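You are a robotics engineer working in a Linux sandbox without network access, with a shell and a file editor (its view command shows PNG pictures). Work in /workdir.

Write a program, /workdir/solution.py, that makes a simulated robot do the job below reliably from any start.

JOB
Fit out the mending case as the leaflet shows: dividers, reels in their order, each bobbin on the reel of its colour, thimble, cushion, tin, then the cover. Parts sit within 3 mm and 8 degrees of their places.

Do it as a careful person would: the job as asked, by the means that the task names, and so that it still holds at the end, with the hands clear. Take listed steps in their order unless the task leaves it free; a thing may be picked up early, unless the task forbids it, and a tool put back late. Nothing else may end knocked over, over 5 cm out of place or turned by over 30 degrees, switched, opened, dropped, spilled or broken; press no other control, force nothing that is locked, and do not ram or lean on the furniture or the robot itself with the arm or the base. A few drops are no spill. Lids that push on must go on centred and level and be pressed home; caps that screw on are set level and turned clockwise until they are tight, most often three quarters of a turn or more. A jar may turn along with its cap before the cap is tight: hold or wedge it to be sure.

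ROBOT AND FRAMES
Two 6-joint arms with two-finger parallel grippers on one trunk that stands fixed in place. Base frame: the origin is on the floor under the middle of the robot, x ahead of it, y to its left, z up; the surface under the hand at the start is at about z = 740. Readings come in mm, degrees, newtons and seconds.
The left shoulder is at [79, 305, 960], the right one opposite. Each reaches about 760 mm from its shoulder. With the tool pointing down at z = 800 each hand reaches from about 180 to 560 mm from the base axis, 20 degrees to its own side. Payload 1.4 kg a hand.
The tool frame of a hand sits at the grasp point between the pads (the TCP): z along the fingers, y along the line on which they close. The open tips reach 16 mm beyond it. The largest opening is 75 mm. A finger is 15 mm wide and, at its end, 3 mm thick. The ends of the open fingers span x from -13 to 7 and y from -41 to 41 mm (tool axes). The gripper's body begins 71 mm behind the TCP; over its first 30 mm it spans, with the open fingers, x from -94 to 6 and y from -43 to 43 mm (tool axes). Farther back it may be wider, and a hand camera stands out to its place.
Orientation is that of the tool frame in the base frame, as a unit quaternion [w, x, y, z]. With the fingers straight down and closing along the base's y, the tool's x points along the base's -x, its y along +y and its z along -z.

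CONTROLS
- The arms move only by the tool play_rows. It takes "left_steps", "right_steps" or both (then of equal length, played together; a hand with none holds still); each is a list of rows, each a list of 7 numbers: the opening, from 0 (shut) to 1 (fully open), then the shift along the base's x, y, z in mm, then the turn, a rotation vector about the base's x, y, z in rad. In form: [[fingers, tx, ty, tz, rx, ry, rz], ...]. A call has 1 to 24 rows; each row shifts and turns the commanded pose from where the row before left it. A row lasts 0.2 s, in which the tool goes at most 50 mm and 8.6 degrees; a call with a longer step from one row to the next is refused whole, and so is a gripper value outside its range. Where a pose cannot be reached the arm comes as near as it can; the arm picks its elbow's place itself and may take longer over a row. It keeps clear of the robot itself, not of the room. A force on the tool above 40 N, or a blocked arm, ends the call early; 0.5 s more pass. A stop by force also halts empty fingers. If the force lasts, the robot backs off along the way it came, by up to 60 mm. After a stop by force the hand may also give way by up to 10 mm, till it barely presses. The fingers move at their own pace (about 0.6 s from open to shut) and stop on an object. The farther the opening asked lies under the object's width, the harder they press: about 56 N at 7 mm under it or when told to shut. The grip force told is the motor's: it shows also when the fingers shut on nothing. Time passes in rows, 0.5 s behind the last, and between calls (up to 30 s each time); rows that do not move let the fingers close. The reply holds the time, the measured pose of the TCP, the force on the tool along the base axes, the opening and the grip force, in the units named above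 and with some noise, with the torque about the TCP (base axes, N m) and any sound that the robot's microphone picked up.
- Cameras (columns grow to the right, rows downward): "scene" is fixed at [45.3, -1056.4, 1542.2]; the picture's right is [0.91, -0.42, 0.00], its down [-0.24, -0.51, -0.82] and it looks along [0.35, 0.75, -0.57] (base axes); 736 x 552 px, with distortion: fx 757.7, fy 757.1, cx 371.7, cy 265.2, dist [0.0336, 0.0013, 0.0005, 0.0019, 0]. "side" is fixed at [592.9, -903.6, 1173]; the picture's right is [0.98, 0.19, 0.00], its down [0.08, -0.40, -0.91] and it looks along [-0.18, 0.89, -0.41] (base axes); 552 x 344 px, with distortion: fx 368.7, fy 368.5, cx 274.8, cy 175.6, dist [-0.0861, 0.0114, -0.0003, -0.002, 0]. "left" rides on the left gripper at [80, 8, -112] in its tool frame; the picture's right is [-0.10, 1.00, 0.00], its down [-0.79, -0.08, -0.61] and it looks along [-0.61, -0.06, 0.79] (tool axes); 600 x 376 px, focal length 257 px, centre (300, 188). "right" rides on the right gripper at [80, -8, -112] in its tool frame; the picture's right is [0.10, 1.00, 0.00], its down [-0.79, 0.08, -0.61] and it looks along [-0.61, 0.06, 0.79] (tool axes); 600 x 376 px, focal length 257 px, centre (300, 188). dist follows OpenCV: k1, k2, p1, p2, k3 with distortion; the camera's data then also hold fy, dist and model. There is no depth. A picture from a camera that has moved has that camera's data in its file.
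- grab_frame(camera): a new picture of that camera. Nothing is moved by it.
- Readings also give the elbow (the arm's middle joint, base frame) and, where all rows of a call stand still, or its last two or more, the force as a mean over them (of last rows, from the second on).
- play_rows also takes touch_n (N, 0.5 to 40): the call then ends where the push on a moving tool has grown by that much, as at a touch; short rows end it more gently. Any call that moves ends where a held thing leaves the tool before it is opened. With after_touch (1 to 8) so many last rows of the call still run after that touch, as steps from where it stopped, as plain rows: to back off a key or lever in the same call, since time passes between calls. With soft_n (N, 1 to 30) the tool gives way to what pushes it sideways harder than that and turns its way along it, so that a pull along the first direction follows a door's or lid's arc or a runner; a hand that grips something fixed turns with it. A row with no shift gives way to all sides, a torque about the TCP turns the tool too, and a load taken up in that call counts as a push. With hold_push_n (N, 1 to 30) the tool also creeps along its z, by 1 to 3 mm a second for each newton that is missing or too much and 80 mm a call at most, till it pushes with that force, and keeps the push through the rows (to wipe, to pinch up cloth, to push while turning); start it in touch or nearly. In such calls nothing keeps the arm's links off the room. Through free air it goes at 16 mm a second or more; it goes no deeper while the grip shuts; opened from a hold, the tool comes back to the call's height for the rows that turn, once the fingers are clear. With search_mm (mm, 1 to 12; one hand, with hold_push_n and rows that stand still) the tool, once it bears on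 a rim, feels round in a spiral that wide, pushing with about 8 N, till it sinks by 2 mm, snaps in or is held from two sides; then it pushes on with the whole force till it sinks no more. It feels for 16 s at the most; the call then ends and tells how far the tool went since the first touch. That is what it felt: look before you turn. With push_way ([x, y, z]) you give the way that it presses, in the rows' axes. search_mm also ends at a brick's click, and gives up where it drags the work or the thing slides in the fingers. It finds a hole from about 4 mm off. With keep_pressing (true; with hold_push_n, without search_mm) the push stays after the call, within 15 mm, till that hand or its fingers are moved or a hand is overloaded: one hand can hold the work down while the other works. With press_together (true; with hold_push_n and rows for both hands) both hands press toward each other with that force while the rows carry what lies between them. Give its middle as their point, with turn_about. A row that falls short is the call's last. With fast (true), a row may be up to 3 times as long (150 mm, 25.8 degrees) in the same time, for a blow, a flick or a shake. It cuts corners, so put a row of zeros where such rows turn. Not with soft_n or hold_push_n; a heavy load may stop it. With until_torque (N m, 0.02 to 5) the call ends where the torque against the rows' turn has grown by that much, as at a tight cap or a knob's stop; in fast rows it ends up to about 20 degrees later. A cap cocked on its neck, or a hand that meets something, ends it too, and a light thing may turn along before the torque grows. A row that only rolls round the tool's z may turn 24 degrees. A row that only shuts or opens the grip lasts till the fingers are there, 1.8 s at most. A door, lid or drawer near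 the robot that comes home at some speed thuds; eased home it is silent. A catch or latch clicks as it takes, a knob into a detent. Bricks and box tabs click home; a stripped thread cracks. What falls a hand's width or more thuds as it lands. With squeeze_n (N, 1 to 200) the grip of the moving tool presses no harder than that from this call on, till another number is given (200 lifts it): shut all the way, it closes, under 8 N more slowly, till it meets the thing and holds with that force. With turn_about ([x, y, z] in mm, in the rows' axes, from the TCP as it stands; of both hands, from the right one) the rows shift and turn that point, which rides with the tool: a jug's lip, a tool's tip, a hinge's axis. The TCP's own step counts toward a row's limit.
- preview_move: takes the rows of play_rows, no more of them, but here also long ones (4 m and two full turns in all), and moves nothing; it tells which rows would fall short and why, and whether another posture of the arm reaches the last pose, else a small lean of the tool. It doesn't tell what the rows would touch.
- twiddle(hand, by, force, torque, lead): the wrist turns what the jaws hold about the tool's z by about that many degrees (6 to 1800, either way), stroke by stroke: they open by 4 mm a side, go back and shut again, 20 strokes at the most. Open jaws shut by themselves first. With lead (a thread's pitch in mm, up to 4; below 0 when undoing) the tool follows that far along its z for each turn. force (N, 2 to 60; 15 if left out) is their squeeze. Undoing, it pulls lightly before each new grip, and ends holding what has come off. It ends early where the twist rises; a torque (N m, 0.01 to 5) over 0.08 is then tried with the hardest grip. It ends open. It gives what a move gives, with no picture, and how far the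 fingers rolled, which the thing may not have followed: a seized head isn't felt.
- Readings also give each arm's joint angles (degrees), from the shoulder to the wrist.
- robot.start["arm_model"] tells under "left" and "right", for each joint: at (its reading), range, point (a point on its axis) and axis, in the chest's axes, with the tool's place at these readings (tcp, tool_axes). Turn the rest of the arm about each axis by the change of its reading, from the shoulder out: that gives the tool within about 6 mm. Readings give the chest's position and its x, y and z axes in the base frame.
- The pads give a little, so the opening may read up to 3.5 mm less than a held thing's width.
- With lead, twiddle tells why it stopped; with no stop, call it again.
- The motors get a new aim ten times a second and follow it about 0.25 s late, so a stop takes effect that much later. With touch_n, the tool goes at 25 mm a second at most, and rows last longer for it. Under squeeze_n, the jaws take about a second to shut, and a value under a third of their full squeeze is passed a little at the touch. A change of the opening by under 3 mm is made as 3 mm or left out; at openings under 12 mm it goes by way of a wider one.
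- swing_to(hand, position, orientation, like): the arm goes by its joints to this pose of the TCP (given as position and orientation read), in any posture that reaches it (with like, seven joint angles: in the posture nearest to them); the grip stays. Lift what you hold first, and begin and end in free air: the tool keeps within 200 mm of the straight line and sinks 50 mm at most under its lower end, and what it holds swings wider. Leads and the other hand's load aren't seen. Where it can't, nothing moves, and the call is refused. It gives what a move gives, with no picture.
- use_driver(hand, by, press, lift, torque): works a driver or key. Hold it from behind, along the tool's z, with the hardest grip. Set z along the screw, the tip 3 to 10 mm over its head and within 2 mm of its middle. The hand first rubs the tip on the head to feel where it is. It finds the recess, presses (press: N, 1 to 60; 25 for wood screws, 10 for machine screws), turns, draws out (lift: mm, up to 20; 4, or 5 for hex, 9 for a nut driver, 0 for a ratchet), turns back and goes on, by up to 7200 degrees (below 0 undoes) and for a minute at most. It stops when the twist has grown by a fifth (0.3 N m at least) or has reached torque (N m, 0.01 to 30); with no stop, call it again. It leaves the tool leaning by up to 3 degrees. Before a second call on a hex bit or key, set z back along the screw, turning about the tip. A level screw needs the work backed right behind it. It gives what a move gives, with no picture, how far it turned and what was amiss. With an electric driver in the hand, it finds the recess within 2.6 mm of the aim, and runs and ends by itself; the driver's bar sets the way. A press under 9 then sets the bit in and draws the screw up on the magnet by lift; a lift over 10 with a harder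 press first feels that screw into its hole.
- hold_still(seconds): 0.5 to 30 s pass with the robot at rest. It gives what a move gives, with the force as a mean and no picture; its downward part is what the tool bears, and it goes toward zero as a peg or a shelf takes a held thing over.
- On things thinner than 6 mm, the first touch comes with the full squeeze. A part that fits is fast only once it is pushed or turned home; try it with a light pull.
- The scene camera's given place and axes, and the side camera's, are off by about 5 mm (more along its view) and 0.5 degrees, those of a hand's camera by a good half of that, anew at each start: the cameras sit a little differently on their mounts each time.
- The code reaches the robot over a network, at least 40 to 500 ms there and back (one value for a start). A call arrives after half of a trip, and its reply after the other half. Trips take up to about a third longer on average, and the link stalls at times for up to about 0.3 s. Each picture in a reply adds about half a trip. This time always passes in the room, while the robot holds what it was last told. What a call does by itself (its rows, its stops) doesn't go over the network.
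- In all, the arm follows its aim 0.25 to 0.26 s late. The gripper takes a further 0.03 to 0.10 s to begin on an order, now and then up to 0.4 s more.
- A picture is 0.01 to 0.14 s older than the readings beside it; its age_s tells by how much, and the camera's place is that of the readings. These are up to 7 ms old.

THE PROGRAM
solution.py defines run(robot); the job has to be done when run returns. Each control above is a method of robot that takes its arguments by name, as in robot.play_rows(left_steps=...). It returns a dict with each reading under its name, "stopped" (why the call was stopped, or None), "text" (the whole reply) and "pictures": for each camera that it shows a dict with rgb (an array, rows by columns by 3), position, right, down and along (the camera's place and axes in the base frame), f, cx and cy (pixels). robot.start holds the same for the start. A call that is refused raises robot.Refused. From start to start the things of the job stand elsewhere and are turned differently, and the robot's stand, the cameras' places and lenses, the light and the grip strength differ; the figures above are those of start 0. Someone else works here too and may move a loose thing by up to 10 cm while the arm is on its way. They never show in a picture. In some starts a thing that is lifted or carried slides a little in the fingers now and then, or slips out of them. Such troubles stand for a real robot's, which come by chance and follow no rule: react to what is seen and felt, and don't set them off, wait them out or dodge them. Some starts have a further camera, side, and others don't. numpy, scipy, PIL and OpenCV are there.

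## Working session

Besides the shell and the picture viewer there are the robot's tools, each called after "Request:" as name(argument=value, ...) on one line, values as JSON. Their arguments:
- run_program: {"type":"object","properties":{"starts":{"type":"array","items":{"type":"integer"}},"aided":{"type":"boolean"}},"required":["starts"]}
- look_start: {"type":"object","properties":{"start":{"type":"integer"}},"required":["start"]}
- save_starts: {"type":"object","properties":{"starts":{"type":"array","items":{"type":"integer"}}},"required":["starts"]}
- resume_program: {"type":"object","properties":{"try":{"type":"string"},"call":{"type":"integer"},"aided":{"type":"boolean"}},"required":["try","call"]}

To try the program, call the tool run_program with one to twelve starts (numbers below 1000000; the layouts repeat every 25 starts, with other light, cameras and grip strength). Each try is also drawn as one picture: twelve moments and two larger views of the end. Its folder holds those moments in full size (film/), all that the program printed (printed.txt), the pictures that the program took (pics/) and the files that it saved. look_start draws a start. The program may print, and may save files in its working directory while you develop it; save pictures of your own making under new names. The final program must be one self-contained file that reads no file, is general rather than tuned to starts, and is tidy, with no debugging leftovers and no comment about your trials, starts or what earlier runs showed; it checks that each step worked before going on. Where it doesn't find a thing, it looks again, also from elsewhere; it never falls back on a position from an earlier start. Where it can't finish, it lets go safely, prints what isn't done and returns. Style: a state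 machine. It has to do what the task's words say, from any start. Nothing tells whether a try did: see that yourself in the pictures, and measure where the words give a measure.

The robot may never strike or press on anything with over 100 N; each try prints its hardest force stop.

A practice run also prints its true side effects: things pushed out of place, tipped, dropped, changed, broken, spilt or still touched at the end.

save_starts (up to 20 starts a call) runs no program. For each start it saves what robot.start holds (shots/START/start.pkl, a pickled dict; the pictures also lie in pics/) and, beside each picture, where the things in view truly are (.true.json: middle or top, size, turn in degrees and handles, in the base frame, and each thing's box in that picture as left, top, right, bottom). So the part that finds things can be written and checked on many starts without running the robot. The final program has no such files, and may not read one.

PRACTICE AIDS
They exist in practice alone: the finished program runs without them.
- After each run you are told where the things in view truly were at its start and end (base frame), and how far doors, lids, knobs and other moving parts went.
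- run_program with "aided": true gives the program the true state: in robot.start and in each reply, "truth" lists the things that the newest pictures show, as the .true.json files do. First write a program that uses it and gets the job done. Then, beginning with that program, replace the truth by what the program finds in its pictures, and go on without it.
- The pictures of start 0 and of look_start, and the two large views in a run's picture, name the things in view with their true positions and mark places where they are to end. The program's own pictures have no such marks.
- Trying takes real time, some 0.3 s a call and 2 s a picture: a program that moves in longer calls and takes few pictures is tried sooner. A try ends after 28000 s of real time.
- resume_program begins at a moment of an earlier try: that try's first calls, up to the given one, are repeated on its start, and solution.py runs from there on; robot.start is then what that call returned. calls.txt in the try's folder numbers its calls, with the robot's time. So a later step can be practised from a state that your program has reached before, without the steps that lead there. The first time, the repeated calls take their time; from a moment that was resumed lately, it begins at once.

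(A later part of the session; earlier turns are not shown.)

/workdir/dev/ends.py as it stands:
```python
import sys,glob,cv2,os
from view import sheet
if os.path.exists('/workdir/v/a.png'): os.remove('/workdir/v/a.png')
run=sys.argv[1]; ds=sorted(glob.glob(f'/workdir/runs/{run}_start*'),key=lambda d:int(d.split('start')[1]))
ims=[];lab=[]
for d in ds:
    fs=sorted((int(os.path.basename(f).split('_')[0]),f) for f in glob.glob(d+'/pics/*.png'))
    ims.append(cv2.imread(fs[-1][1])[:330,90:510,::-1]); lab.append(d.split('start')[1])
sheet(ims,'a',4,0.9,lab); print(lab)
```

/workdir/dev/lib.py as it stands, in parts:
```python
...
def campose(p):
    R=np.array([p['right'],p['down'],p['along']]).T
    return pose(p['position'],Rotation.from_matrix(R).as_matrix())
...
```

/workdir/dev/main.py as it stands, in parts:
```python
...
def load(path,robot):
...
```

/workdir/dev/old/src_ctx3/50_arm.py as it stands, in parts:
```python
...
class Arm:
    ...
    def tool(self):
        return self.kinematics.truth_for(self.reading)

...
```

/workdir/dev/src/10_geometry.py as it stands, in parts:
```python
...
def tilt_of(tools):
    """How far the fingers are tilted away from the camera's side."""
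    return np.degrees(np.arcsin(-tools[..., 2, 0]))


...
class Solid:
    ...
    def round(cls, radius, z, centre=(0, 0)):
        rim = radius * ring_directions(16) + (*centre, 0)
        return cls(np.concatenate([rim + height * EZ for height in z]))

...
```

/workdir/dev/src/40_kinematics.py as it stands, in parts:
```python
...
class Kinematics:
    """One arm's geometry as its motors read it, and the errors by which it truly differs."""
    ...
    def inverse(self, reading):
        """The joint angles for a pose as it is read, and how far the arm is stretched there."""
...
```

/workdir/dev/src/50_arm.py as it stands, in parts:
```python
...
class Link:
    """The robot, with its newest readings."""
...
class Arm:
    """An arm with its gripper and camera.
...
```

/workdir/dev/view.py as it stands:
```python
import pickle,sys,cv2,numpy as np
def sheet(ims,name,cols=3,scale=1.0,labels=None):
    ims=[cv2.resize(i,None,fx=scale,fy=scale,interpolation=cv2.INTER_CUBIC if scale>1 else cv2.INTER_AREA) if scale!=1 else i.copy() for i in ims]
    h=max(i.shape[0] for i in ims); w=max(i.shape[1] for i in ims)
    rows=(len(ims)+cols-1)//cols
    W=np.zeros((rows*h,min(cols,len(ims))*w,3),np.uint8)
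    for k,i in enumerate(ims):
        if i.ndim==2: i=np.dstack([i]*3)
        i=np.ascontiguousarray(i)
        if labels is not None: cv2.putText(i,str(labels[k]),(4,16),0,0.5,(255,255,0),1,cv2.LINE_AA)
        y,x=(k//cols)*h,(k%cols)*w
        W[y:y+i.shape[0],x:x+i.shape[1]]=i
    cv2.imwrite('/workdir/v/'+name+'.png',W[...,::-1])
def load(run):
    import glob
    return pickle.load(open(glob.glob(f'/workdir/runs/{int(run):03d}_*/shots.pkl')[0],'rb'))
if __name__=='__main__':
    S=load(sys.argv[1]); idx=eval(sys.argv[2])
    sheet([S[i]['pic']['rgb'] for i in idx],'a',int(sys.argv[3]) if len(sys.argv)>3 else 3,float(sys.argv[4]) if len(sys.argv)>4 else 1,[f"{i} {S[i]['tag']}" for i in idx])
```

```bash
cd /workdir/dev
cat > ends/046.txt <<'E'
154 477 61 -77 489 156 489 155 502 97 503 97 516 39 517 39 529 -20 530 -20 425 141 438 83 452 24
179 481 -20 -78 496 74 496 75 508 15 508 16 520 -43 520 -43 532 -102 532 -102 431 61 443 3 455 -57
204 481 48 -77 493 143 493 144 506 84 507 85 520 26 520 26 533 -33 533 -33 428 128 443 70 455 11
167 491 0 85 451 -87 452 -87 456 -27 457 -27 461 33 461 33 466 93 467 93 518 -92 523 -33 528 27
173 425 -29 -2 337 8 337 9 397 6 397 6 457 3 457 3 517 1 517 1 334 -57 395 -61 454 -63
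155 431 -83 -102 482 -2 482 -1 469 -61 470 -61 458 -119 458 -119 446 -178 445 -178 418 11 406 -46 393 -106
E
python verify.py 046 2>&1 | grep -v Warn
cat > t101.py <<'E'
from lib import *
import sys,glob,os,json,builtins
pr=builtins.print
run,last=sys.argv[1],int(sys.argv[2]); k=Kinematics(1); ims=[]; lab=[]
fs=sorted((int(os.path.basename(f).split('_')[0]),f) for f in glob.glob(f'../runs/{run}/pics/*left.png'))[-last:]
st=pickle.load(open('/workdir/shots/0/start.pkl','rb'))
class R: Refused=Exception; start=st
mount=Arm(Link(R),'left').mount
for n,f in fs:
    d=json.load(open(f[:-4]+'.json')); tool=campose(d)@inv(mount); j,s=k.inverse(tool)
    pr(n,tool[:3,3].round(),'tilt',tilt_of(tool).round(),'joints',j.round(),'stretch',s.round(1))
    if s>480: ims.append(cv2.imread(f)[:330,90:510,::-1]); lab.append(n)
sheet(ims[:15],'a',5,0.7,lab[:15])
E
python t101.py 046_start154 42; tail -125 ../runs/046_start154/calls.txt | head -75 | awk '{printf "%s:%s:%s ",$1,$2,substr($4,1,4)}'
```

```text
154 worst part 1.1 mm case 0.86 cover 0.87 turn/shift [ 0.2  0.2  0.3 -0.7 -1.9 -0. ]
179 worst part 1.7 mm case 0.48 cover 0.69 turn/shift [0.9 0.2 0.7 2.5 1.3 0.5]
204 worst part 0.9 mm case 0.81 cover 0.92 turn/shift [ 0.1  0.7  0.7 -0.2 -1.3  0.2]
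167 worst part 2.0 mm case 0.78 cover 0.92 turn/shift [-0.6  0.4 -0.1 -0.2  0.  -0.7]
173 worst part 2.0 mm case 0.78 cover 0.95 turn/shift [ 0.9  0.2  0.4 -2.4  1.6  1.3]
155 worst part 1.4 mm case 0.86 cover 0.91 turn/shift [ 0.1 -0.3 -0.7 -0.7 -0.7 -0.4]
438 [458. -19. 848.] tilt 11.0 joints [-37.  57.  49.  63.  -5. -48.] stretch 491.8
441 [488. -25. 854.] tilt 18.0 joints [-37.  60.  43.  61. -10. -44.] stretch 499.4
444 [482. -25. 834.] tilt 19.0 joints [-38.  57.  54.  52.  10.  44.] stretch 485.4
477 [418. 214. 850.] tilt 21.0 joints [-13.  18. 115.  26.   1.   3.] stretch 328.7
480 [419. 214. 808.] tilt 21.0 joints [-14.  23. 118.  17.   1.   3.] stretch 316.3
486 [419. 215. 817.] tilt 21.0 joints [-13.  22. 117.  19.   1.   3.] stretch 319.3
489 [487. 145. 868.] tilt 20.0 joints [-20.  35.  85.  42.   7.  28.] stretch 420.4
492 [488. 146. 848.] tilt 20.0 joints [-20.  36.  87.  38.   7.  29.] stretch 415.0
499 [489. 147. 790.] tilt 19.0 joints [-20.  42.  91.  28.   7.  29.] stretch 403.0
506 [491. 150. 852.] tilt 19.0 joints [-19.  37.  85.  40.   7.  29.] stretch 419.5
678 [415. 210. 839.] tilt 21.0 joints [-14.  19. 116.  24.   1.   2.] stretch 323.2
681 [416. 214. 793.] tilt 21.0 joints [-14.  25. 120.  14.   1.   3.] stretch 309.8
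688 [416. 215. 803.] tilt 21.0 joints [-13.  23. 120.  16.   1.   3.] stretch 311.4
691 [489. 146. 858.] tilt 21.0 joints [-20.  35.  87.  37.  -1.  -1.] stretch 413.1
696 [488. 145. 835.] tilt 21.0 joints [-20.  37.  90.  33.  -0.  -1.] stretch 407.3
700 [487. 146. 814.] tilt 21.0 joints [-20.  38.  92.  29.  -0.  -1.] stretch 400.4
706 [488. 145. 877.] tilt 21.0 joints [-20.  33.  85.  41.  -0.  -1.] stretch 420.2
710 [ 422. -165.  848.] tilt 32.0 joints [-52.  60.  47.  41.  -2.  -5.] stretch 494.6
713 [ 418. -161.  802.] tilt 31.0 joints [-52.  61.  56.  32.  -2.  -5.] stretch 482.1
719 [ 416. -161.  807.] tilt 31.0 joints [-53.  61.  55.  33.  -2.  -5.] stretch 482.8
722 [495.  89. 856.] tilt 31.0 joints [-25.  33.  93.  23.   4.   8.] stretch 398.9
728 [497.  87. 837.] tilt 31.0 joints [-25.  35.  94.  20.   4.   8.] stretch 394.5
732 [498.  87. 816.] tilt 31.0 joints [-25.  38.  95.  16.   4.   8.] stretch 390.8
738 [501.  85. 878.] tilt 31.0 joints [-25.  33.  88.  28.   4.   8.] stretch 412.2
800 [600. 212. 846.] tilt 31.0 joints [-9. 48. 71. 30.  3.  7.] stretch 453.9
804 [596. 211. 800.] tilt 31.0 joints [-9. 51. 76. 22.  3.  7.] stretch 442.0
810 [597. 211. 806.] tilt 31.0 joints [-9. 50. 75. 23.  3.  7.] stretch 443.9
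813 [520. -34. 860.] tilt 31.0 joints [-36.  53.  57.  39.  -1.  -2.] stretch 480.2
818 [525. -34. 841.] tilt 31.0 joints [-36.  55.  58.  35.  -1.  -2.] stretch 477.9
822 [524. -33. 820.] tilt 31.0 joints [-36.  56.  62.  31.  -1.  -2.] stretch 472.0
828 [528. -34. 883.] tilt 32.0 joints [-36.  54.  51.  44.  -1.  -2.] stretch 489.7
952 [790. 399. 917.] tilt 71.0 joints [ 7. 72. 32.  4. -3. -0.] stretch 509.6
954 [791. 399. 920.] tilt 72.0 joints [ 7. 72. 32.  4. -3. -0.] stretch 509.7
958 [800. 413. 917.] tilt 76.0 joints [ 8. 75. 32. -2. -2.  0.] stretch 509.8
960 [800. 413. 918.] tilt 76.0 joints [ 8. 75. 32. -2. -2.  0.] stretch 509.8
967 [811. 412. 928.] tilt 86.0 joints [  6.  76.  35. -17. -13.  -1.] stretch 507.3
969 [810. 412. 923.] tilt 85.0 joints [  6.  76.  36. -17. -13.  -1.] stretch 506.8
972 [806. 408. 882.] tilt 85.0 joints [  5.  78.  41. -24. -13.  -1.] stretch 501.4
974 [806. 408. 882.] tilt 85.0 joints [  5.  78.  41. -24. -13.  -1.] stretch 501.4
981 [792. 407. 866.] tilt 81.0 joints [  6.  75.  49. -24. -13.  -1.] stretch 492.5
986 [ 605. -165.  872.] tilt 83.0 joints [-43.  67.  64. -34. -12.  -2.] stretch 466.9
993 [ 615. -171.  935.] tilt 88.0 joints [-43.  64.  62. -35. -13.  -2.] stretch 471.6
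859:1100.6:hold 860:1100.9:grab 861:1102.3:play 862:1104.7:play 863:1106.0:hold 864:1106.2:grab 865:1107.9:play 866:1109.2:hold 867:1109.4:grab 868:1111.0:play 869:1113.1:play 870:1114.3:play 871:1115.4:play 872:1116.7:hold 873:1116.9:grab 874:1120.1:play 875:1121.4:hold 876:1121.6:grab 877:1123.0:play 878:1124.2:hold 879:1124.5:grab 880:1126.2:play 881:1127.5:hold 882:1127.7:grab 883:1128.8:play 884:1130.0:play 885:1131.2:play 886:1132.3:play 887:1133.6:hold 888:1133.9:grab 889:1137.1:play 890:1141.2:play 891:1144.9:play 892:1146.1:hold 893:1146.3:grab 894:1147.8:hold 895:1148.1:grab 896:1151.6:play 897:1152.6:play 898:1153.9:hold 899:1154.1:grab 900:1155.6:hold 901:1155.8:grab 902:1157.9:play 903:1159.6:play 904:1160.6:play 905:1163.6:play 906:1164.8:play 907:1166.0:hold 908:1166.3:grab 909:1167.7:hold 910:1167.9:grab 911:1169.7:play 912:1170.9:hold 913:1171.1:grab 914:1172.5:hold 915:1172.8:grab 916:1174.3:play 917:1175.3:play 918:1177.0:play 919:1178.3:play 920:1179.6:play 921:1180.8:hold 922:1181.1:grab 923:1189.9:play 924:1193.0:play 925:1194.3:hold 926:1194.5:grab 927:1196.0:play 928:1197.4:play 929:1198.5:play 930:1199.9:play 931:1201.3:play 932:1202.5:hold 933:1202.8:grab 
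```

```bash
cd /workdir; wc -l solution.py; cmp solution.py dev/old/solution_046.py && echo same; ls; ls dev | head -150; cat dev/t101.py
```

```text
2203 solution.py
same
dev
pics
runs
shots
solution.py
start0
v
Ms4.pkl
Ms4b.pkl
__pycache__
build.py
cal.py
cfg.json
chk.py
cmp30.py
cov.sh
cov61.pk
cu89.pk
ds.py
ed.py
ends
ends.py
exp1.py
exp2.py
exp3.py
exp4.py
exp5.py
exp6.py
exp7.py
exp8.py
exp9.py
exps.py
fake.py
fing.py
fit2.py
fitcase.py
harness.py
inhand65.pk
jf.py
jf2.py
kfit.py
kfit2.py
kin.py
kin6.pkl
lay.py
lay2.py
lg.sh
lib.py
main.py
mv.pkl
old
pics.py
pp.py
pq.py
rec.py
rect.py
s2.pkl
s2.py
src
t1.py
t10.py
t100.py
t101.py
t11.py
t12.py
t13.py
t2.py
t20.py
t21.py
t22.py
t23.py
t24.py
t25.py
t26.py
t27.py
t28.py
t3.py
t30.old
t30.out
t30.py
t31.py
t32.py
t4.py
t40.py
t41.py
t42.py
t43.py
t5.py
t50.py
t51.py
t52.py
t53.py
t54.py
t55.py
t56.py
t57.py
t6.py
t60.py
t61.py
t62.py
t63.py
t64.py
t65.py
t66.py
t67.py
t68.py
t69.py
t7.py
t70.py
t71.py
t72.py
t73.py
t74.py
t75.py
t76.py
t77.py
t78.py
t8.py
t80.py
t81.py
t82.py
t83.py
t84.py
t85.py
t86.py
t87.py
t88.py
t89.py
t9.py
t90.py
t91.py
t92.py
t93.py
t94.py
t95.py
t96.py
t97.py
t98.py
t99.py
th69.pk
track0.py
verify.py
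view.py
from lib import *
import sys,glob,os,json,builtins
pr=builtins.print
run,last=sys.argv[1],int(sys.argv[2]); k=Kinematics(1); ims=[]; lab=[]
fs=sorted((int(os.path.basename(f).split('_')[0]),f) for f in glob.glob(f'../runs/{run}/pics/*left.png'))[-last:]
st=pickle.load(open('/workdir/shots/0/start.pkl','rb'))
class R: Refused=Exception; start=st
mount=Arm(Link(R),'left').mount
for n,f in fs:
    d=json.load(open(f[:-4]+'.json')); tool=campose(d)@inv(mount); j,s=k.inverse(tool)
    pr(n,tool[:3,3].round(),'tilt',tilt_of(tool).round(),'joints',j.round(),'stretch',s.round(1))
    if s>480: ims.append(cv2.imread(f)[:330,90:510,::-1]); lab.append(n)
sheet(ims[:15],'a',5,0.7,lab[:15])
```

View /workdir/v/a.png

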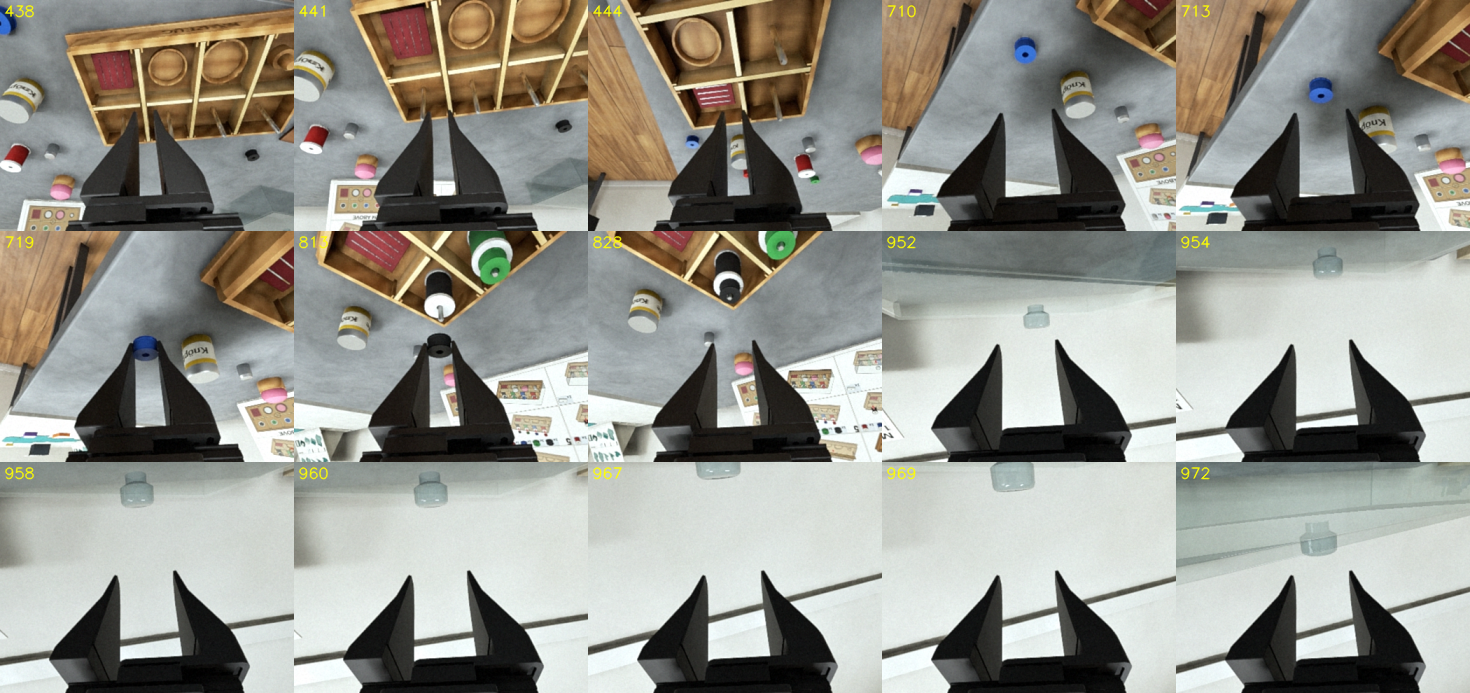

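```bash
cd /workdir; tail -40 runs/046_start154/printed.txt; echo ------; tail -25 runs/046_start179/printed.txt; echo -----; tail -25 runs/046_start204/printed.txt; echo; awk 'NR>=945 && NR<=1000' runs/046_start154/calls.txt | cut -c1-220
```

```text
in place: long divider
in place: short divider 1
in place: short divider 2
in place: short divider 3
in place: red reel
in place: blue reel
in place: green reel
in place: black reel
in place: red bobbin
in place: blue bobbin
in place: green bobbin
in place: black bobbin
in place: thimble
in place: cushion
in place: tin
PICK: the cover has been moved
PICK: the left hand was stopped: stopped in row 4 (left hand): the force on the tool passed its limit at 40 N (the readings are from after the stop); the commanded pose is now the measured one
RECOVER: the left hand was stopped: stopped in row 3 (left hand): the force on the tool passed its limit at 40 N (the readings are from after the stop); the commanded pose is now the measured one
in place: cover
the case is fitted out
------
PICK: the thimble is not where it was
in place: long divider
in place: short divider 1
in place: short divider 2
in place: short divider 3
in place: red reel
in place: blue reel
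in place: green reel
in place: black reel
in place: red bobbin
in place: blue bobbin
in place: green bobbin
in place: black bobbin
in place: thimble
in place: cushion
in place: tin
PICK: the left hand was stopped: stopped in row 1 (left hand): the force on the tool passed its limit at 40 N (the readings are from after the stop); the commanded pose is now the measured one
in place: cover
the case is fitted out
-----
in place: long divider
in place: short divider 1
in place: short divider 2
in place: short divider 3
PICK: the red reel is not where it was
in place: red reel
in place: blue reel
in place: green reel
in place: black reel
in place: red bobbin
in place: blue bobbin
in place: green bobbin
PICK: the black bobbin is not where it was
in place: black bobbin
in place: thimble
in place: cushion
in place: tin
PICK: the left hand does not reach that far
PICK: the left hand does not reach that far
in place: cover
the case is fitted out

945 1223.0 s play_rows
946 1224.7 s play_rows
947 1225.8 s play_rows
948 1227.0 s play_rows
949 1228.2 s hold_still
950 1228.5 s grab_frame
951 1233.0 s play_rows
952 1234.3 s hold_still
953 1234.5 s grab_frame
954 1236.5 s play_rows
955 1237.4 s play_rows
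956 1238.5 s play_rows
957 1239.5 s play_rows
958 1240.7 s hold_still
959 1241.0 s grab_frame
960 1242.1 s play_rows
961 1243.1 s play_rows
962 1244.1 s play_rows
963 1245.0 s play_rows
964 1246.3 s hold_still
965 1246.6 s grab_frame
966 1248.7 s play_rows
967 1250.5 s play_rows
968 1251.7 s hold_still
969 1252.0 s grab_frame
970 1253.1 s play_rows
971 1254.2 s play_rows
972 1255.6 s play_rows
973 1257.0 s play_rows
974 1258.2 s hold_still
975 1258.5 s grab_frame
976 1259.8 s play_rows
977 1261.1 s hold_still
978 1261.3 s grab_frame
979 1264.8 s play_rows
980 1266.0 s hold_still
981 1266.3 s grab_frame
982 1270.9 s play_rows
983 1271.9 s play_rows
```

```bash
cd /workdir/dev; ls src; wc -l src/*; python ends.py 046; cat ends/046.txt
```

```text
00_head.py
10_geometry.py
20_vision.py
30_models.py
35_hand.py
40_kinematics.py
45_search.py
47_things.py
50_arm.py
60_bench.py
70_job.py
    13 src/00_head.py
   156 src/10_geometry.py
   238 src/20_vision.py
   129 src/30_models.py
    41 src/35_hand.py
   117 src/40_kinematics.py
    89 src/45_search.py
   464 src/47_things.py
   201 src/50_arm.py
   319 src/60_bench.py
   416 src/70_job.py
  2183 total
['154', '155', '167', '173', '179', '204']
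154 477 61 -77 489 156 489 155 502 97 503 97 516 39 517 39 529 -20 530 -20 425 141 438 83 452 24
179 481 -20 -78 496 74 496 75 508 15 508 16 520 -43 520 -43 532 -102 532 -102 431 61 443 3 455 -57
204 481 48 -77 493 143 493 144 506 84 507 85 520 26 520 26 533 -33 533 -33 428 128 443 70 455 11
167 491 0 85 451 -87 452 -87 456 -27 457 -27 461 33 461 33 466 93 467 93 518 -92 523 -33 528 27
173 425 -29 -2 337 8 337 9 397 6 397 6 457 3 457 3 517 1 517 1 334 -57 395 -61 454 -63
155 431 -83 -102 482 -2 482 -1 469 -61 470 -61 458 -119 458 -119 446 -178 445 -178 418 11 406 -46 393 -106
```

View /workdir/v/a.png

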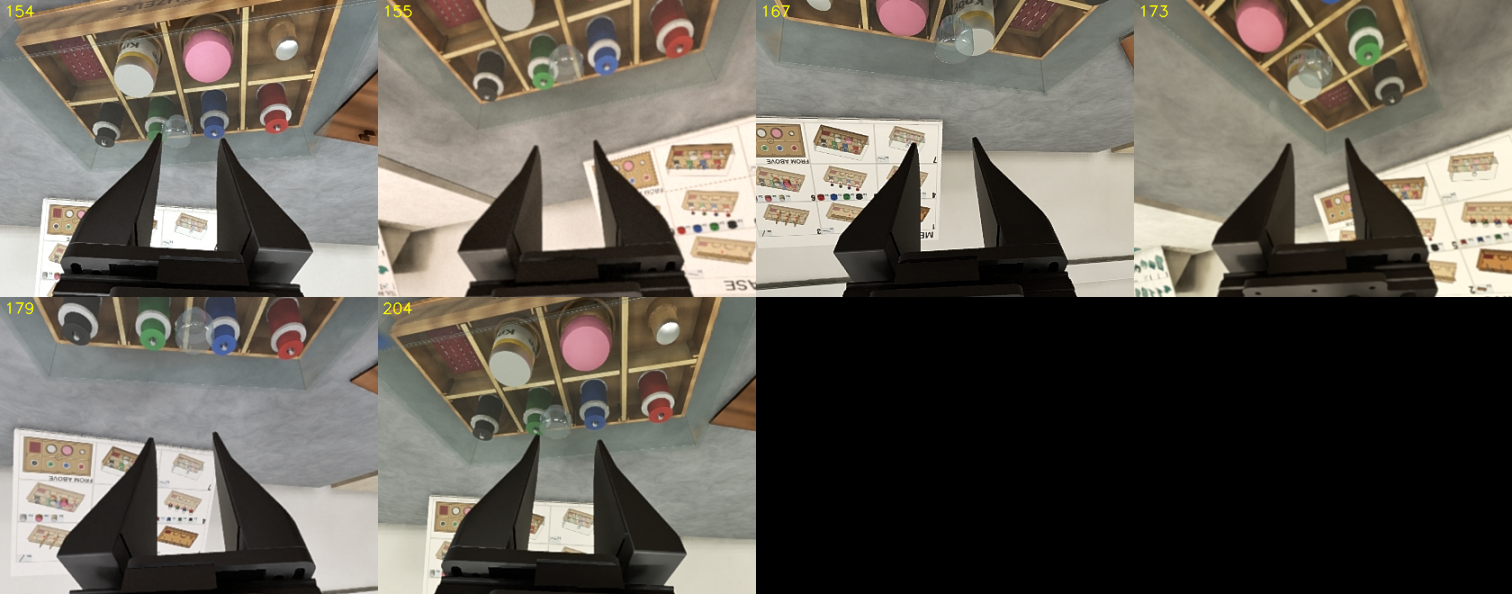

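```bash
cd /workdir/dev; cat src/50_arm.py src/60_bench.py
```

```text
# ---------------------------------------------------------------- the arms

ROWS_PER_CALL, ROW_SHIFT, ROW_TURN, ROW_BEND = 24, 46.0, 8.0, 6.0


class Setback(Exception):
    """A step did not go as planned."""


class Link:
    """The robot, with its newest readings."""

    def __init__(self, robot):
        self.robot, self.readings = robot, robot.start

    def call(self, control, **arguments):
        try:
            self.readings = getattr(self.robot, control)(**arguments)
        except self.robot.Refused as refusal:
            raise Setback(f"{control} was refused: {refusal}") from refusal
        return self.readings


class Arm:
    """An arm with its gripper and camera.

    Poses are true ones unless they are called readings; aim is the reading that was last asked for.
    """

    def __init__(self, link, side):
        self.link, self.side = link, side
        self.sign = 1 if side == "left" else -1
        self.kinematics = Kinematics(self.sign)
        self.aim, self.opening, self.load, self.grey = self.reading, FULL_OPENING, None, None
        self.rest = pointing_down((250, 450 * self.sign, 950), 35 * self.sign)
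        view = link.readings["pictures"][side]
        axes = Rotation.from_matrix(np.transpose([view["right"], view["down"], view["along"]]))
        self.mount = inv(self.reading) @ pose(view["position"], axes.as_matrix())

    def sensed(self, name):
        return np.array(self.link.readings[f"{self.side}_{name}"], float)

    @property
    def reading(self):
        w, x, y, z = self.sensed("orientation")
        return pose(self.sensed("position"), Rotation.from_quat([x, y, z, w]).as_matrix())

    @property
    def pose(self):
        return self.kinematics.truth_for(self.reading)

    @property
    def width(self):
        return float(self.sensed("width"))

    def reach_to(self, points):
        return norm((points - self.kinematics.shoulder)[..., :2], axis=-1)

    def snap(self):
        self.link.call("hold_still", seconds=0.5)
        return self.link.robot.grab_frame(camera=self.side)["pictures"][self.side]

    def find_fingers(self, least_support):
        """Set the camera's place on the hand by where it sees the open fingers."""
        view = self.snap()
        picture = Picture(view, self.mount, np.median(view["rgb"][60:150], (0, 1)), [])
        fits = [Fit(picture, finger_outline(), guess, (0.2, 0.2, 0.2, 8, 8, 8), (14, 8, 4, 2, 2))
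                for guess in pose(np.array([*itertools.product((-7, 0, 7), repeat=3)]))]
        best = max(fits, key=lambda fit: fit.support)
        if best.support > least_support:
            self.mount = inv(best.pose) @ self.mount
        return best.support > least_support

    def look(self):
        view = self.snap()
        tool, (joints, _) = self.pose, self.kinematics.inverse(self.reading)
        if self.grey is None:
            self.grey = table_grey(Picture(view, tool @ self.mount, 1.0, []))
        hand = placed(hand_solids(self.width), tool)
        return Picture(view, tool @ self.mount, self.grey, hand, joints)

    def play(self, steps, **options):
        """Play steps, each a turn in degrees and a shift."""
        rows = [[self.opening / FULL_OPENING, *step[3:].tolist(), *np.radians(step[:3]).tolist()]
                for step in np.atleast_2d(steps)]
        for first in range(0, len(rows), ROWS_PER_CALL):
            options[f"{self.side}_steps"] = rows[first:first + ROWS_PER_CALL]
            stopped = self.link.call("play_rows", **options)["stopped"]
            if stopped:
                self.aim = self.reading
                raise Setback(f"the {self.side} hand was stopped: {stopped}")

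    def follow(self, readings):
        if self.kinematics.inverse(readings[-1])[1] > LONGEST_STRETCH - 1:
            raise Setback(f"the {self.side} hand does not reach that far")
        readings = np.concatenate([[self.aim], readings])
        self.play(difference(readings[:-1], readings[1:]))
        self.aim = readings[-1]

    def glide(self, target, step=30.0):
        """Go straight to the target, in steps no longer than that."""
        start = self.kinematics.truth_for(self.aim)
        way = difference(start, target)
        count = int(max(norm(way[3:]) / step, norm(way[:3]) / ROW_TURN * 1.1)) + 1
        self.follow(self.kinematics.reading_for(straight(start, target, count)))

    def allow_for_lag(self, share):
        """Take that share of how far the tool trails its aim in free air as there to stay."""
        self.aim = self.aim @ from_twist(share * to_twist(inv(self.aim) @ self.reading))

    def settle(self, target, points, allowed, tries):
        """Go to the target until the joints' friction leaves these tool points near enough."""
        self.glide(target, 12)
        for _ in range(tries):
            off = (apply(self.pose, points) - apply(target, points)) * (1, 1, 0.6)
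            if norm(off, axis=1).max() > allowed:
                self.allow_for_lag(0.5)
                self.glide(target, 12)

    def set_jaws(self, opening, **options):
        self.opening = float(np.clip(opening, 0, FULL_OPENING))
        self.play(np.zeros(6), **options)

    def room(self, tools, obstacles):
        """How much room the hand and its load have at each of these poses."""
        points = [hand_points(max(self.opening, self.width))]
        if self.load:
            points += [apply(self.load.local, solid.surface(10)) for solid in self.load.solids]
        return clearance(tools, np.concatenate(points), obstacles)

    def inward(self, tool):
        return unit((self.kinematics.shoulder - tool[..., :3, 3]) * (1, 1, 0))

    def raised(self, tool, rise):
        """The pose so much higher, and nearer to the shoulder where the reach demands it."""
        poses = shifted(tool, rise * EZ + np.outer(np.arange(0, rise + 4, 3), self.inward(tool)))
        return poses[np.argmax(np.minimum(self.kinematics.slack(poses), 0))]

    def arc(self, start, end):
        """The readings on the way from one pose to another with every joint turning evenly."""
        ends = self.kinematics.reading_for(np.array([start, end]))
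        (first, last), _ = self.kinematics.inverse(ends)
        for count in itertools.count(int(abs(last[2] - first[2]) / ROW_BEND) + 1):
            path = self.kinematics.forward(np.linspace(first, last, count + 1))
            steps = difference(path[:-1], path[1:])
            if (norm(steps[:, 3:], axis=1).max() < ROW_SHIFT
                    and norm(steps[:, :3], axis=1).max() < ROW_TURN):
                return path[1:]

    def ways(self, start, end):
        """Paths of readings from one pose to another: low ones, higher ones, then detours."""
        rises = sorted(itertools.product(range(0, 151, 30), repeat=2), key=sum)
        detours = np.array([*(shifted(tool, 60 * EZ + pull * self.inward(tool))
                              for pull in (120, 240) for tool in (start, *straight(start, end, 2))),
                            pointing_down((330, 230 * self.sign, 940), 0, 10)])
        detours = detours[self.kinematics.slack(detours) > 0, None]
        for detour, (first, last) in [*itertools.product([[]], rises),
                                      *itertools.product(detours, ((60, 60), (150, 150)))]:
            stops = [self.raised(start, first), *detour, self.raised(end, last)]
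            legs = [self.arc(*pair) for pair in itertools.pairwise(stops)]
            if first:
                legs.insert(0, self.kinematics.reading_for(straight(start, stops[0], first // 30)))
            if last:
                legs.append(self.kinematics.reading_for(straight(stops[-1], end, last // 30)))
            yield np.concatenate(legs)

    def route(self, target, obstacles):
        """The first way to the target that keeps clear of the obstacles."""
        start = self.kinematics.truth_for(self.aim)
        ends = np.array([start, target])
        room_at_ends = self.room(ends, obstacles)

        def free(tools, enough):
            away = norm(tools[:, None, :3, 3] - ends[:, :3, 3], axis=2)
            needed = (room_at_ends - 1.5 + 0.25 * np.maximum(away - 50, 0)).min(1)
            return (self.room(tools, obstacles) >= np.minimum(needed, enough)).all()

        for enough in (22, 10):
            for path in self.ways(start, target):
                tools = np.concatenate([[start], self.kinematics.truth_for(path)])
                steps = (straight(a, b, 3) for a, b in itertools.pairwise(tools))
                if free(tools, enough) and all(free(step, enough) for step in steps):
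                    return path
        raise Setback(f"the {self.side} hand has no free way")

    def travel(self, target, obstacles):
        self.follow(self.route(target, obstacles))
        self.allow_for_lag(0.25)

    def viewpoint(self, point, obstacles, swivel=0.0, tilt=0.0, distance=260.0):
        """The pose nearest to the wished one that shows the point above the fingertips."""
        wishes = np.array(list(itertools.product(range(-30, 31, 15), range(-10, 46, 5),
                                                 range(0, 301, 20))))
        wishes = wishes[np.argsort(np.abs(wishes - (0, tilt, 0)) @ (0.7, 1, 0.3), kind="stable")]
        yaws = bearing(point - self.kinematics.shoulder) + swivel + wishes[:, 0]
        ahead = self.mount[:3, 3] + np.outer(distance + wishes[:, 2], turn(EY, -15) @ EZ)
        tools = pointing_down(point, yaws, wishes[:, 1]) @ pose(-ahead)
        for tool in tools[self.kinematics.slack(tools) > 6]:
            if self.room(tool, obstacles)[0] > 20:
                return tool
        raise Setback(f"the {self.side} hand has nowhere to look from")
# ---------------------------------------------------------------- the bench, and plans on it

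ROBOT = [Solid.box((-200, 168), (-435, 435), (785, 852)),
         *(Solid.round(55, (850, 1000), (60, y)) for y in (-300, 300))]
TABLE_TOP = Solid.box((150, 1100), (-800, 800), (TABLE - 100, TABLE))
TOUCHED_TABLE = TABLE_TOP.at(pose(-2.5 * EZ))
UNSEEN_THINGS = Solid.box((150, 1100), (-800, 800), (TABLE - 100, TABLE + 90))
UNSEEN_LEAFLET = Solid.box((0, 400), (-700, 700), (0, 400)).at(pose((575, 0, TABLE), turn(EY, 30)))

# A part's way from its pose with a grip to a target, which is a seat in the case's frame, a free
# spot or a pose in the air, and the state that takes it there.
Move = collections.namedtuple("Move", "cost arm part source grip target state")
# The case's way over the table, with the hand on one of its walls.
Pull = collections.namedtuple("Pull", "cost arm grip path")


def cheapest(plans):
    plans = [plan for plan in plans if plan and np.isfinite(plan.cost)]
    return min(plans, key=lambda plan: plan.cost, default=None)


def strain(arm, points):
    """How far the points lie outside of where the arm works with its fingers nearly upright."""
    reach = arm.reach_to(points)
    return np.maximum(reach - 525, 0) + 3 * np.maximum(260 - reach, 0)


def lowness(tools):
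    """What it costs to tilt the hand so far that the camera or the fingers come near the table."""
    return 3 * np.maximum(np.abs(tilt_of(tools) - 10) - 36, 0)


def gap(frames, half_size, points):
    """How far the nearest of the points lies outside a rectangle at each of the frames."""
    least = np.full(frames.shape[:-2], np.inf)
    for first in range(0, len(points), 20):
        local = (points[first:first + 20, :2] - frames[..., None, :2, 3]) @ frames[..., :2, :2]
        least = np.minimum(least, norm(np.maximum(np.abs(local) - half_size, 0), axis=-1).min(-1))
    return least


def outline(thing):
    """Points that are spread over a thing's footprint."""
    corners = np.concatenate([solid.corners for solid in thing.shape()])[:, :2]
    flat = Solid([(*corner, z) for corner in corners for z in (0, 1)])
    return flat.surface(14)[:, :2]


class Bench:
    """What is known of the things, and the plans that follow from it."""

    def __init__(self, arms):
        self.arms, self.parts = arms, parts_by_the_leaflet()
        self.dividers = [part for part in self.parts if isinstance(part, Divider)]
        self.case, self.rack = Case("case", self.dividers), Rack("rack", self.dividers)
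        self.leaflet, self.cover = Leaflet("leaflet"), self.parts[-1]
        self.things = [self.case, self.leaflet, self.rack, *self.parts]
        self.area = None

    def left_to_do(self):
        return [part for part in self.parts if part.holder is not self.case]

    def missing(self):
        """The things whose place isn't known, those first that are easiest to tell apart."""
        things = [thing for thing in self.things if thing.local is None]
        return sorted(things, key=lambda thing: (
            thing is self.cover, -thing.width if isinstance(thing, RoundPart) else -np.inf))

    def on_table(self):
        return [thing for thing in self.things if thing.holder is None]

    def mark_area(self):
        """All that lies between the things is table."""
        self.area = ConvexHull(np.concatenate([outline(thing) for thing in self.on_table()]))

    def within_area(self, frames, half_size):
        corners = np.array(list(itertools.product(*around_middle(*half_size), [0], [1])))
        points = (frames @ corners.T)[:, :2]
        return (self.area.equations[:, :2] @ points + self.area.equations[:, 2:] < 0).all((1, 2))

    def shapes(self, *but):
        return [solid for thing in self.things if thing not in but for solid in thing.shape()]

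    def screens(self, thing):
        """The solids that may hide the thing from a camera."""
        held = [part for part in self.dividers if part.holder is thing]
        foot = thing.pose[2, 3] if thing.holder is self.case else TABLE
        return [solid for solid in self.shapes(thing, self.cover, *held)
                if solid.corners[:, 2].max() > foot + 2]

    def obstacles(self, arm):
        unseen = [UNSEEN_THINGS] if self.missing() else []
        if self.leaflet.pose is None:
            unseen.append(UNSEEN_LEAFLET)
        hands = [solid for other in self.arms if other is not arm
                 for solid in placed([*hand_solids(other.width), *WRIST_BODY], other.pose)]
        return [*ROBOT, TABLE_TOP, *unseen, *hands, *self.shapes(arm.load)]

    def effort(self, arm, tools, rise, opening, solids):
        """What it costs the arm to come down to each of these poses; infinite where it can't.

        At full stretch it may stop a little short.
        """
        short = shifted(tools, 4 * arm.inward(tools))
        slack = np.minimum(*map(arm.kinematics.slack, (short, shifted(short, rise * EZ))))
        cost, able = np.full(slack.shape, np.inf), slack > 1
        if able.any():
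            room = clearance(tools[able], hand_points(opening), ROBOT + solids, 9.0)
            roll = arm.kinematics.inverse(tools[able])[0][:, 5]
            tight = 5 * (9 - room) + np.maximum(20 - slack[able], 0) ** 2 / 8
            cost[able] = np.where(room > 1.2, tight + 0.1 * np.abs(roll), np.inf)
        return cost

    def ways_to_take(self, arm, part, source, grips):
        """The grips that the arm can take the part with, and each one's cost and turned source."""
        if arm.load is part:
            return inv(part.local)[None], np.zeros(1), source[None]
        sources = source @ part.turns
        tools = sources[:, None] @ grips
        solids = [TOUCHED_TABLE, *self.shapes(part), *placed(part.solids, source)]
        cost = self.effort(arm, tools, HOVER, part.opening, solids)
        cost += 150 * np.abs(tools[..., 2, 1])
        able = np.isfinite(cost).any(0) & (arm.load is None) & (part.holder not in self.arms)
        return grips[able], cost.min(0)[able], sources[cost.argmin(0)[able]]

    def plan_move(self, part, source, spot=None, case=None):
        """The best move of a part to a free spot, or else to its seat in a case at that pose."""
        seating, case = spot is None, self.case.pose if case is None else case
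        target = part.seat if seating else spot
        there, rise, way_in, margin = self.shapes(part), HOVER, pose(8 * EZ)[None], 2
        if seating:
            rise, margin = part.approach, 7
            way_in = np.array([pose(rise * EZ), part.way_in()[0]])
            there = [solid for thing in self.things if self.case in (thing, thing.holder)
                     for solid in placed(thing.shape(), case @ inv(self.case.pose))]
        fitting, moves = part.grips[(part.too_steep(part.grips) < 20) | (not seating)], []
        for arm in self.arms:
            grips, take, sources = self.ways_to_take(arm, part, source, fitting)
            if len(grips):
                places = (case if seating else np.eye(4)) @ target @ part.turns[:, None]
                leave = self.effort(arm, places @ grips, rise, part.release, there)
                spare = arm.kinematics.spare_reach(places @ way_in[:, None, None] @ grips)
                leave[spare.min(0) < margin] = np.inf
                total = (take + leave.min(0) + part.awkwardness(grips)
                         + 20 * seating * part.too_steep(grips))
                k = np.argmin(total)
                moves.append(Move(total[k], arm, part, sources[k], grips[k],
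                                  target @ part.turns[np.argmin(leave[:, k])],
                                  State.SEAT if seating else State.SET_DOWN))
        return cheapest(moves)

    def free_spots(self, part, yaws, case_path):
        """The spots for a part off the case's path; far or crowded ones cost more."""
        x, y, yaw = np.transpose([*itertools.product(range(240, 760, 20), range(-560, 561, 20),
                                                     yaws)])
        spots = pose(np.c_[x, y, np.full(len(x), TABLE)], turn(EZ, yaw))
        spots = spots[self.within_area(spots, part.half_size)]
        footprint = np.c_[outline(self.case), np.full(len(outline(self.case)), TABLE)]
        taken = [*((outline(thing), 0) for thing in self.on_table() if thing is not part),
                 *((apply(frame @ inv(self.case.pose), footprint), 10) for frame in case_path[1:]),
                 *((lane, 42) for lane in self.lanes(but=part))]
        room = np.min([gap(spots, part.half_size, points) - margin for points, margin in taken], 0)
        cost = 0.25 * norm((spots - part.pose)[:, :3, 3], axis=1) + 1.5 * np.maximum(50 - room, 0)
        return spots[room > 18], cost[room > 18]

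    def plan_stopover(self, part, case_path=None):
        """A move to a free spot off the case's path; its cost includes the way on to the seat."""
        if part.toppled:
            return self.plan_righting(part)
        case_path = self.case.pose[None] if case_path is None else case_path
        yaws = [0] if isinstance(part, RoundPart) else range(0, 180, 15)
        spots, cost = self.free_spots(part, yaws, case_path)
        places, source = spots[:, :3, 3], part.pose[:3, 3]
        for end in (source, (case_path[-1] @ part.seat)[:3, 3]):
            cost += np.min([strain(arm, places) + strain(arm, end) for arm in self.arms], 0)
        moves = []
        for _ in range(min(30, len(spots))):
            k = np.argmin(cost)
            move = self.plan_move(part, part.pose, spots[k])
            onward = move and self.plan_move(part, spots[k], case=case_path[-1])
            if onward:
                moves.append(move._replace(cost=move.cost + onward.cost + 40))
                if not part.too_steep(onward.grip):
                    break
            elif move and norm(places[k] - source) > 50:
                moves.append(move._replace(cost=1000 + cost[k]))
            cost += 60 * (norm(places - places[k], axis=1) < 45)
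            cost[k] = np.inf
        return cheapest(moves)

    def cheapest_move(self, arm, part, targets, costs, state):
        """The arm's best move of a toppled part to one of the targets, which have their costs."""
        grips, take, sources = self.ways_to_take(arm, part, part.pose, part.toppled_grips)
        if not len(grips) or not len(targets):
            return None
        if state is State.HAND_OVER:
            take[~part.leaves_room(grips)] = np.inf
        places = targets[:, None] @ grips
        leave = self.effort(arm, places, HOVER, part.opening, [TOUCHED_TABLE, *self.shapes(part)])
        total = costs[:, None] + take + leave + lowness(sources @ grips) + lowness(places)
        i, k = np.unravel_index(np.argmin(total), total.shape)
        return Move(total[i, k], arm, part, sources[k], grips[k], targets[i], state)

    def plan_righting(self, part):
        """A toppled part's move to a spot where the hand can tilt far to either side."""
        spots, cost = self.free_spots(part, range(0, 360, 30), ())
        moves = []
        for arm in self.arms:
            costs = cost + np.abs(arm.reach_to(spots[:, :3, 3]) - 400)
            best = np.argsort(costs)[:96]
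            moves += [self.cheapest_move(arm, part, spots[best] @ setting, costs[best] + extra,
                                         State.SET_DOWN) for extra, setting in part.settings()]
        return cheapest(moves)

    def plan_hand_over(self, divider):
        """A flat divider's move to where the other hand can take it by its faces."""
        *place, yaw, roll = np.transpose([*itertools.product(
            (340, 400, 460), (-60, 0, 60), (880, 930), range(0, 360, 30), (-45, 45))])
        targets = pose(np.transpose(place), turn(EZ, yaw) @ turn(EX, roll))
        moves = []
        for giver, taker in itertools.permutations(self.arms):
            tools = targets[:, None] @ pose(np.outer((0, 35, 70), EZ)) @ divider.offered
            costs = self.effort(taker, tools, 0, divider.opening, self.shapes(divider)).max(1)
            facing = np.isfinite(costs) & (targets[:, 1, 2] * taker.sign > 0.5)
            moves.append(self.cheapest_move(giver, divider, targets[facing], costs[facing],
                                            State.HAND_OVER))
        return cheapest(moves)

    def plan_next(self, part):
        """The part's move to its seat, unless it gets there better by way of a stopover."""
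        if part.toppled:
            move = isinstance(part, Divider) and self.plan_hand_over(part)
            return move or self.plan_righting(part)
        move = self.plan_move(part, part.pose)
        if move and not part.too_steep(move.grip):
            return move
        return cheapest([move, self.plan_stopover(part)])

    def in_the_way(self, paths, things):
        """For each path of the case, whether it comes too near each of the things."""
        ways = []
        for thing in things:
            gaps = gap(paths, self.case.half_size, outline(thing))
            ways.append(gaps.min(-1) < np.minimum(20, gaps[..., 0] - 2))
        return np.reshape(ways, (len(things), *paths.shape[:-3]))

    def loose_parts(self):
        return [thing for thing in self.on_table() if isinstance(thing, RoundPart)]

    def lane(self, part):
        """The points over which a hand comes in low if it has to reach far out for the part."""
        place = part.pose[:3, 3]
        arm = min(self.arms, key=lambda arm: arm.reach_to(place))
        far = part.holder is None and arm.reach_to(place) > 625
        return place + np.outer(range(60, 181, 20) if far else [], arm.inward(part.pose))

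    def lanes(self, but=None):
        return [lane for lane in map(self.lane, set(self.left_to_do()) - {but}) if len(lane)]

    def blockers(self, part):
        """The loose parts in the part's lane, the worst first."""
        room = {other: gap(other.pose, other.half_size, self.lane(part))
                for other in self.loose_parts() if other is not part}
        return sorted((other for other in room if room[other] < 60), key=room.get)

    def plan_station(self):
        """Where the case is best fitted out: within easy reach, and with little to be moved."""
        start = levelled(self.case.pose)
        x, y, yaw = np.array([(*start[:2, 3], 0), *itertools.product(
            range(340, 541, 20), range(-140, 161, 20), range(-60, 61, 15))]).T
        stations = pose(np.c_[x, y, np.full(len(x), TABLE)], turn(EZ, yaw + yaw_of(start)))
        paths = np.array([[start, *straight(start, station, 8)] for station in stations])
        loose = self.loose_parts()
        fixed = [thing for thing in self.on_table() if thing not in (self.case, *loose)]
        cost = (120 + 0.3 * norm(stations[:, :3, 3] - start[:3, 3], axis=1) + 1.5 * np.abs(yaw)
                + 45 * self.in_the_way(paths, loose).sum(0))
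        cost[self.in_the_way(paths, fixed).any(0) | ~self.within_area(stations, (105, 50))] = np.inf
        cost[0] = 0
        for lane in self.lanes():
            cost += 400 * (gap(stations, self.case.half_size, lane) < 35)
        for part in self.left_to_do():
            seats = (stations @ part.seat)[:, :3, 3]
            strains = [strain(arm, seats) for arm in self.arms]
            nearer = np.argmin([arm.reach_to(part.pose[:3, 3]) for arm in self.arms])
            cost += np.minimum(strains[nearer], strains[1 - nearer] + 45)
            cost[np.min(strains, 0) > 70] = np.inf
        dividers = [part for part in self.left_to_do() if isinstance(part, Divider)]
        for k in np.argsort(cost)[:np.isfinite(cost).sum()]:
            trials = stations[k] @ pose(np.zeros((1, 3)) if k == 0 else 12 * ring_directions(4))
            if all(self.plan_move(part, part.pose, case=trial)
                   for part in dividers[::-1] for trial in trials):
                if k == 0:
                    return None
                count = int(norm(difference(start, stations[k]) * (2, 2, 2, 1, 1, 1)) / 12) + 1
                return np.array([start, *straight(start, stations[k], count)])
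        raise Setback("there is no place for the case within reach")

    def plan_pull(self, path):
        """The grip on a wall that takes the case farthest along the path with the least twist."""
        case, pulls = self.case, []
        contents = [part for part in self.parts if part.holder is case]
        way = unit(apply(inv(path[0]), path[-1, :3, 3]))
        lever = np.abs(np.cross(case.grips[:, :3, 3], way)[:, 2])
        for arm in self.arms:
            if arm.load:
                continue
            first = self.effort(arm, path[0] @ case.grips, HOVER, case.opening, self.shapes())
            for k in np.flatnonzero(np.isfinite(first)):
                along = self.effort(arm, path @ case.grips[k], 0, case.opening,
                                    self.shapes(case, *contents))
                count = np.argmax(np.r_[np.isinf(along), True])
                if count > min(2, len(path) - 1):
                    cost = (first[k] + along[:count].max() + 0.4 * lever[k]
                            + 0.3 * abs(tilt_of(case.grips[k]) - 14)
                            + (count < len(path)) * (40 + 8 * (len(path) - count)))
                    pulls.append(Pull(cost, arm, case.grips[k], path[:count]))
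        if not pulls:
            raise Setback("no hand can take hold of the case")
        return cheapest(pulls)
```

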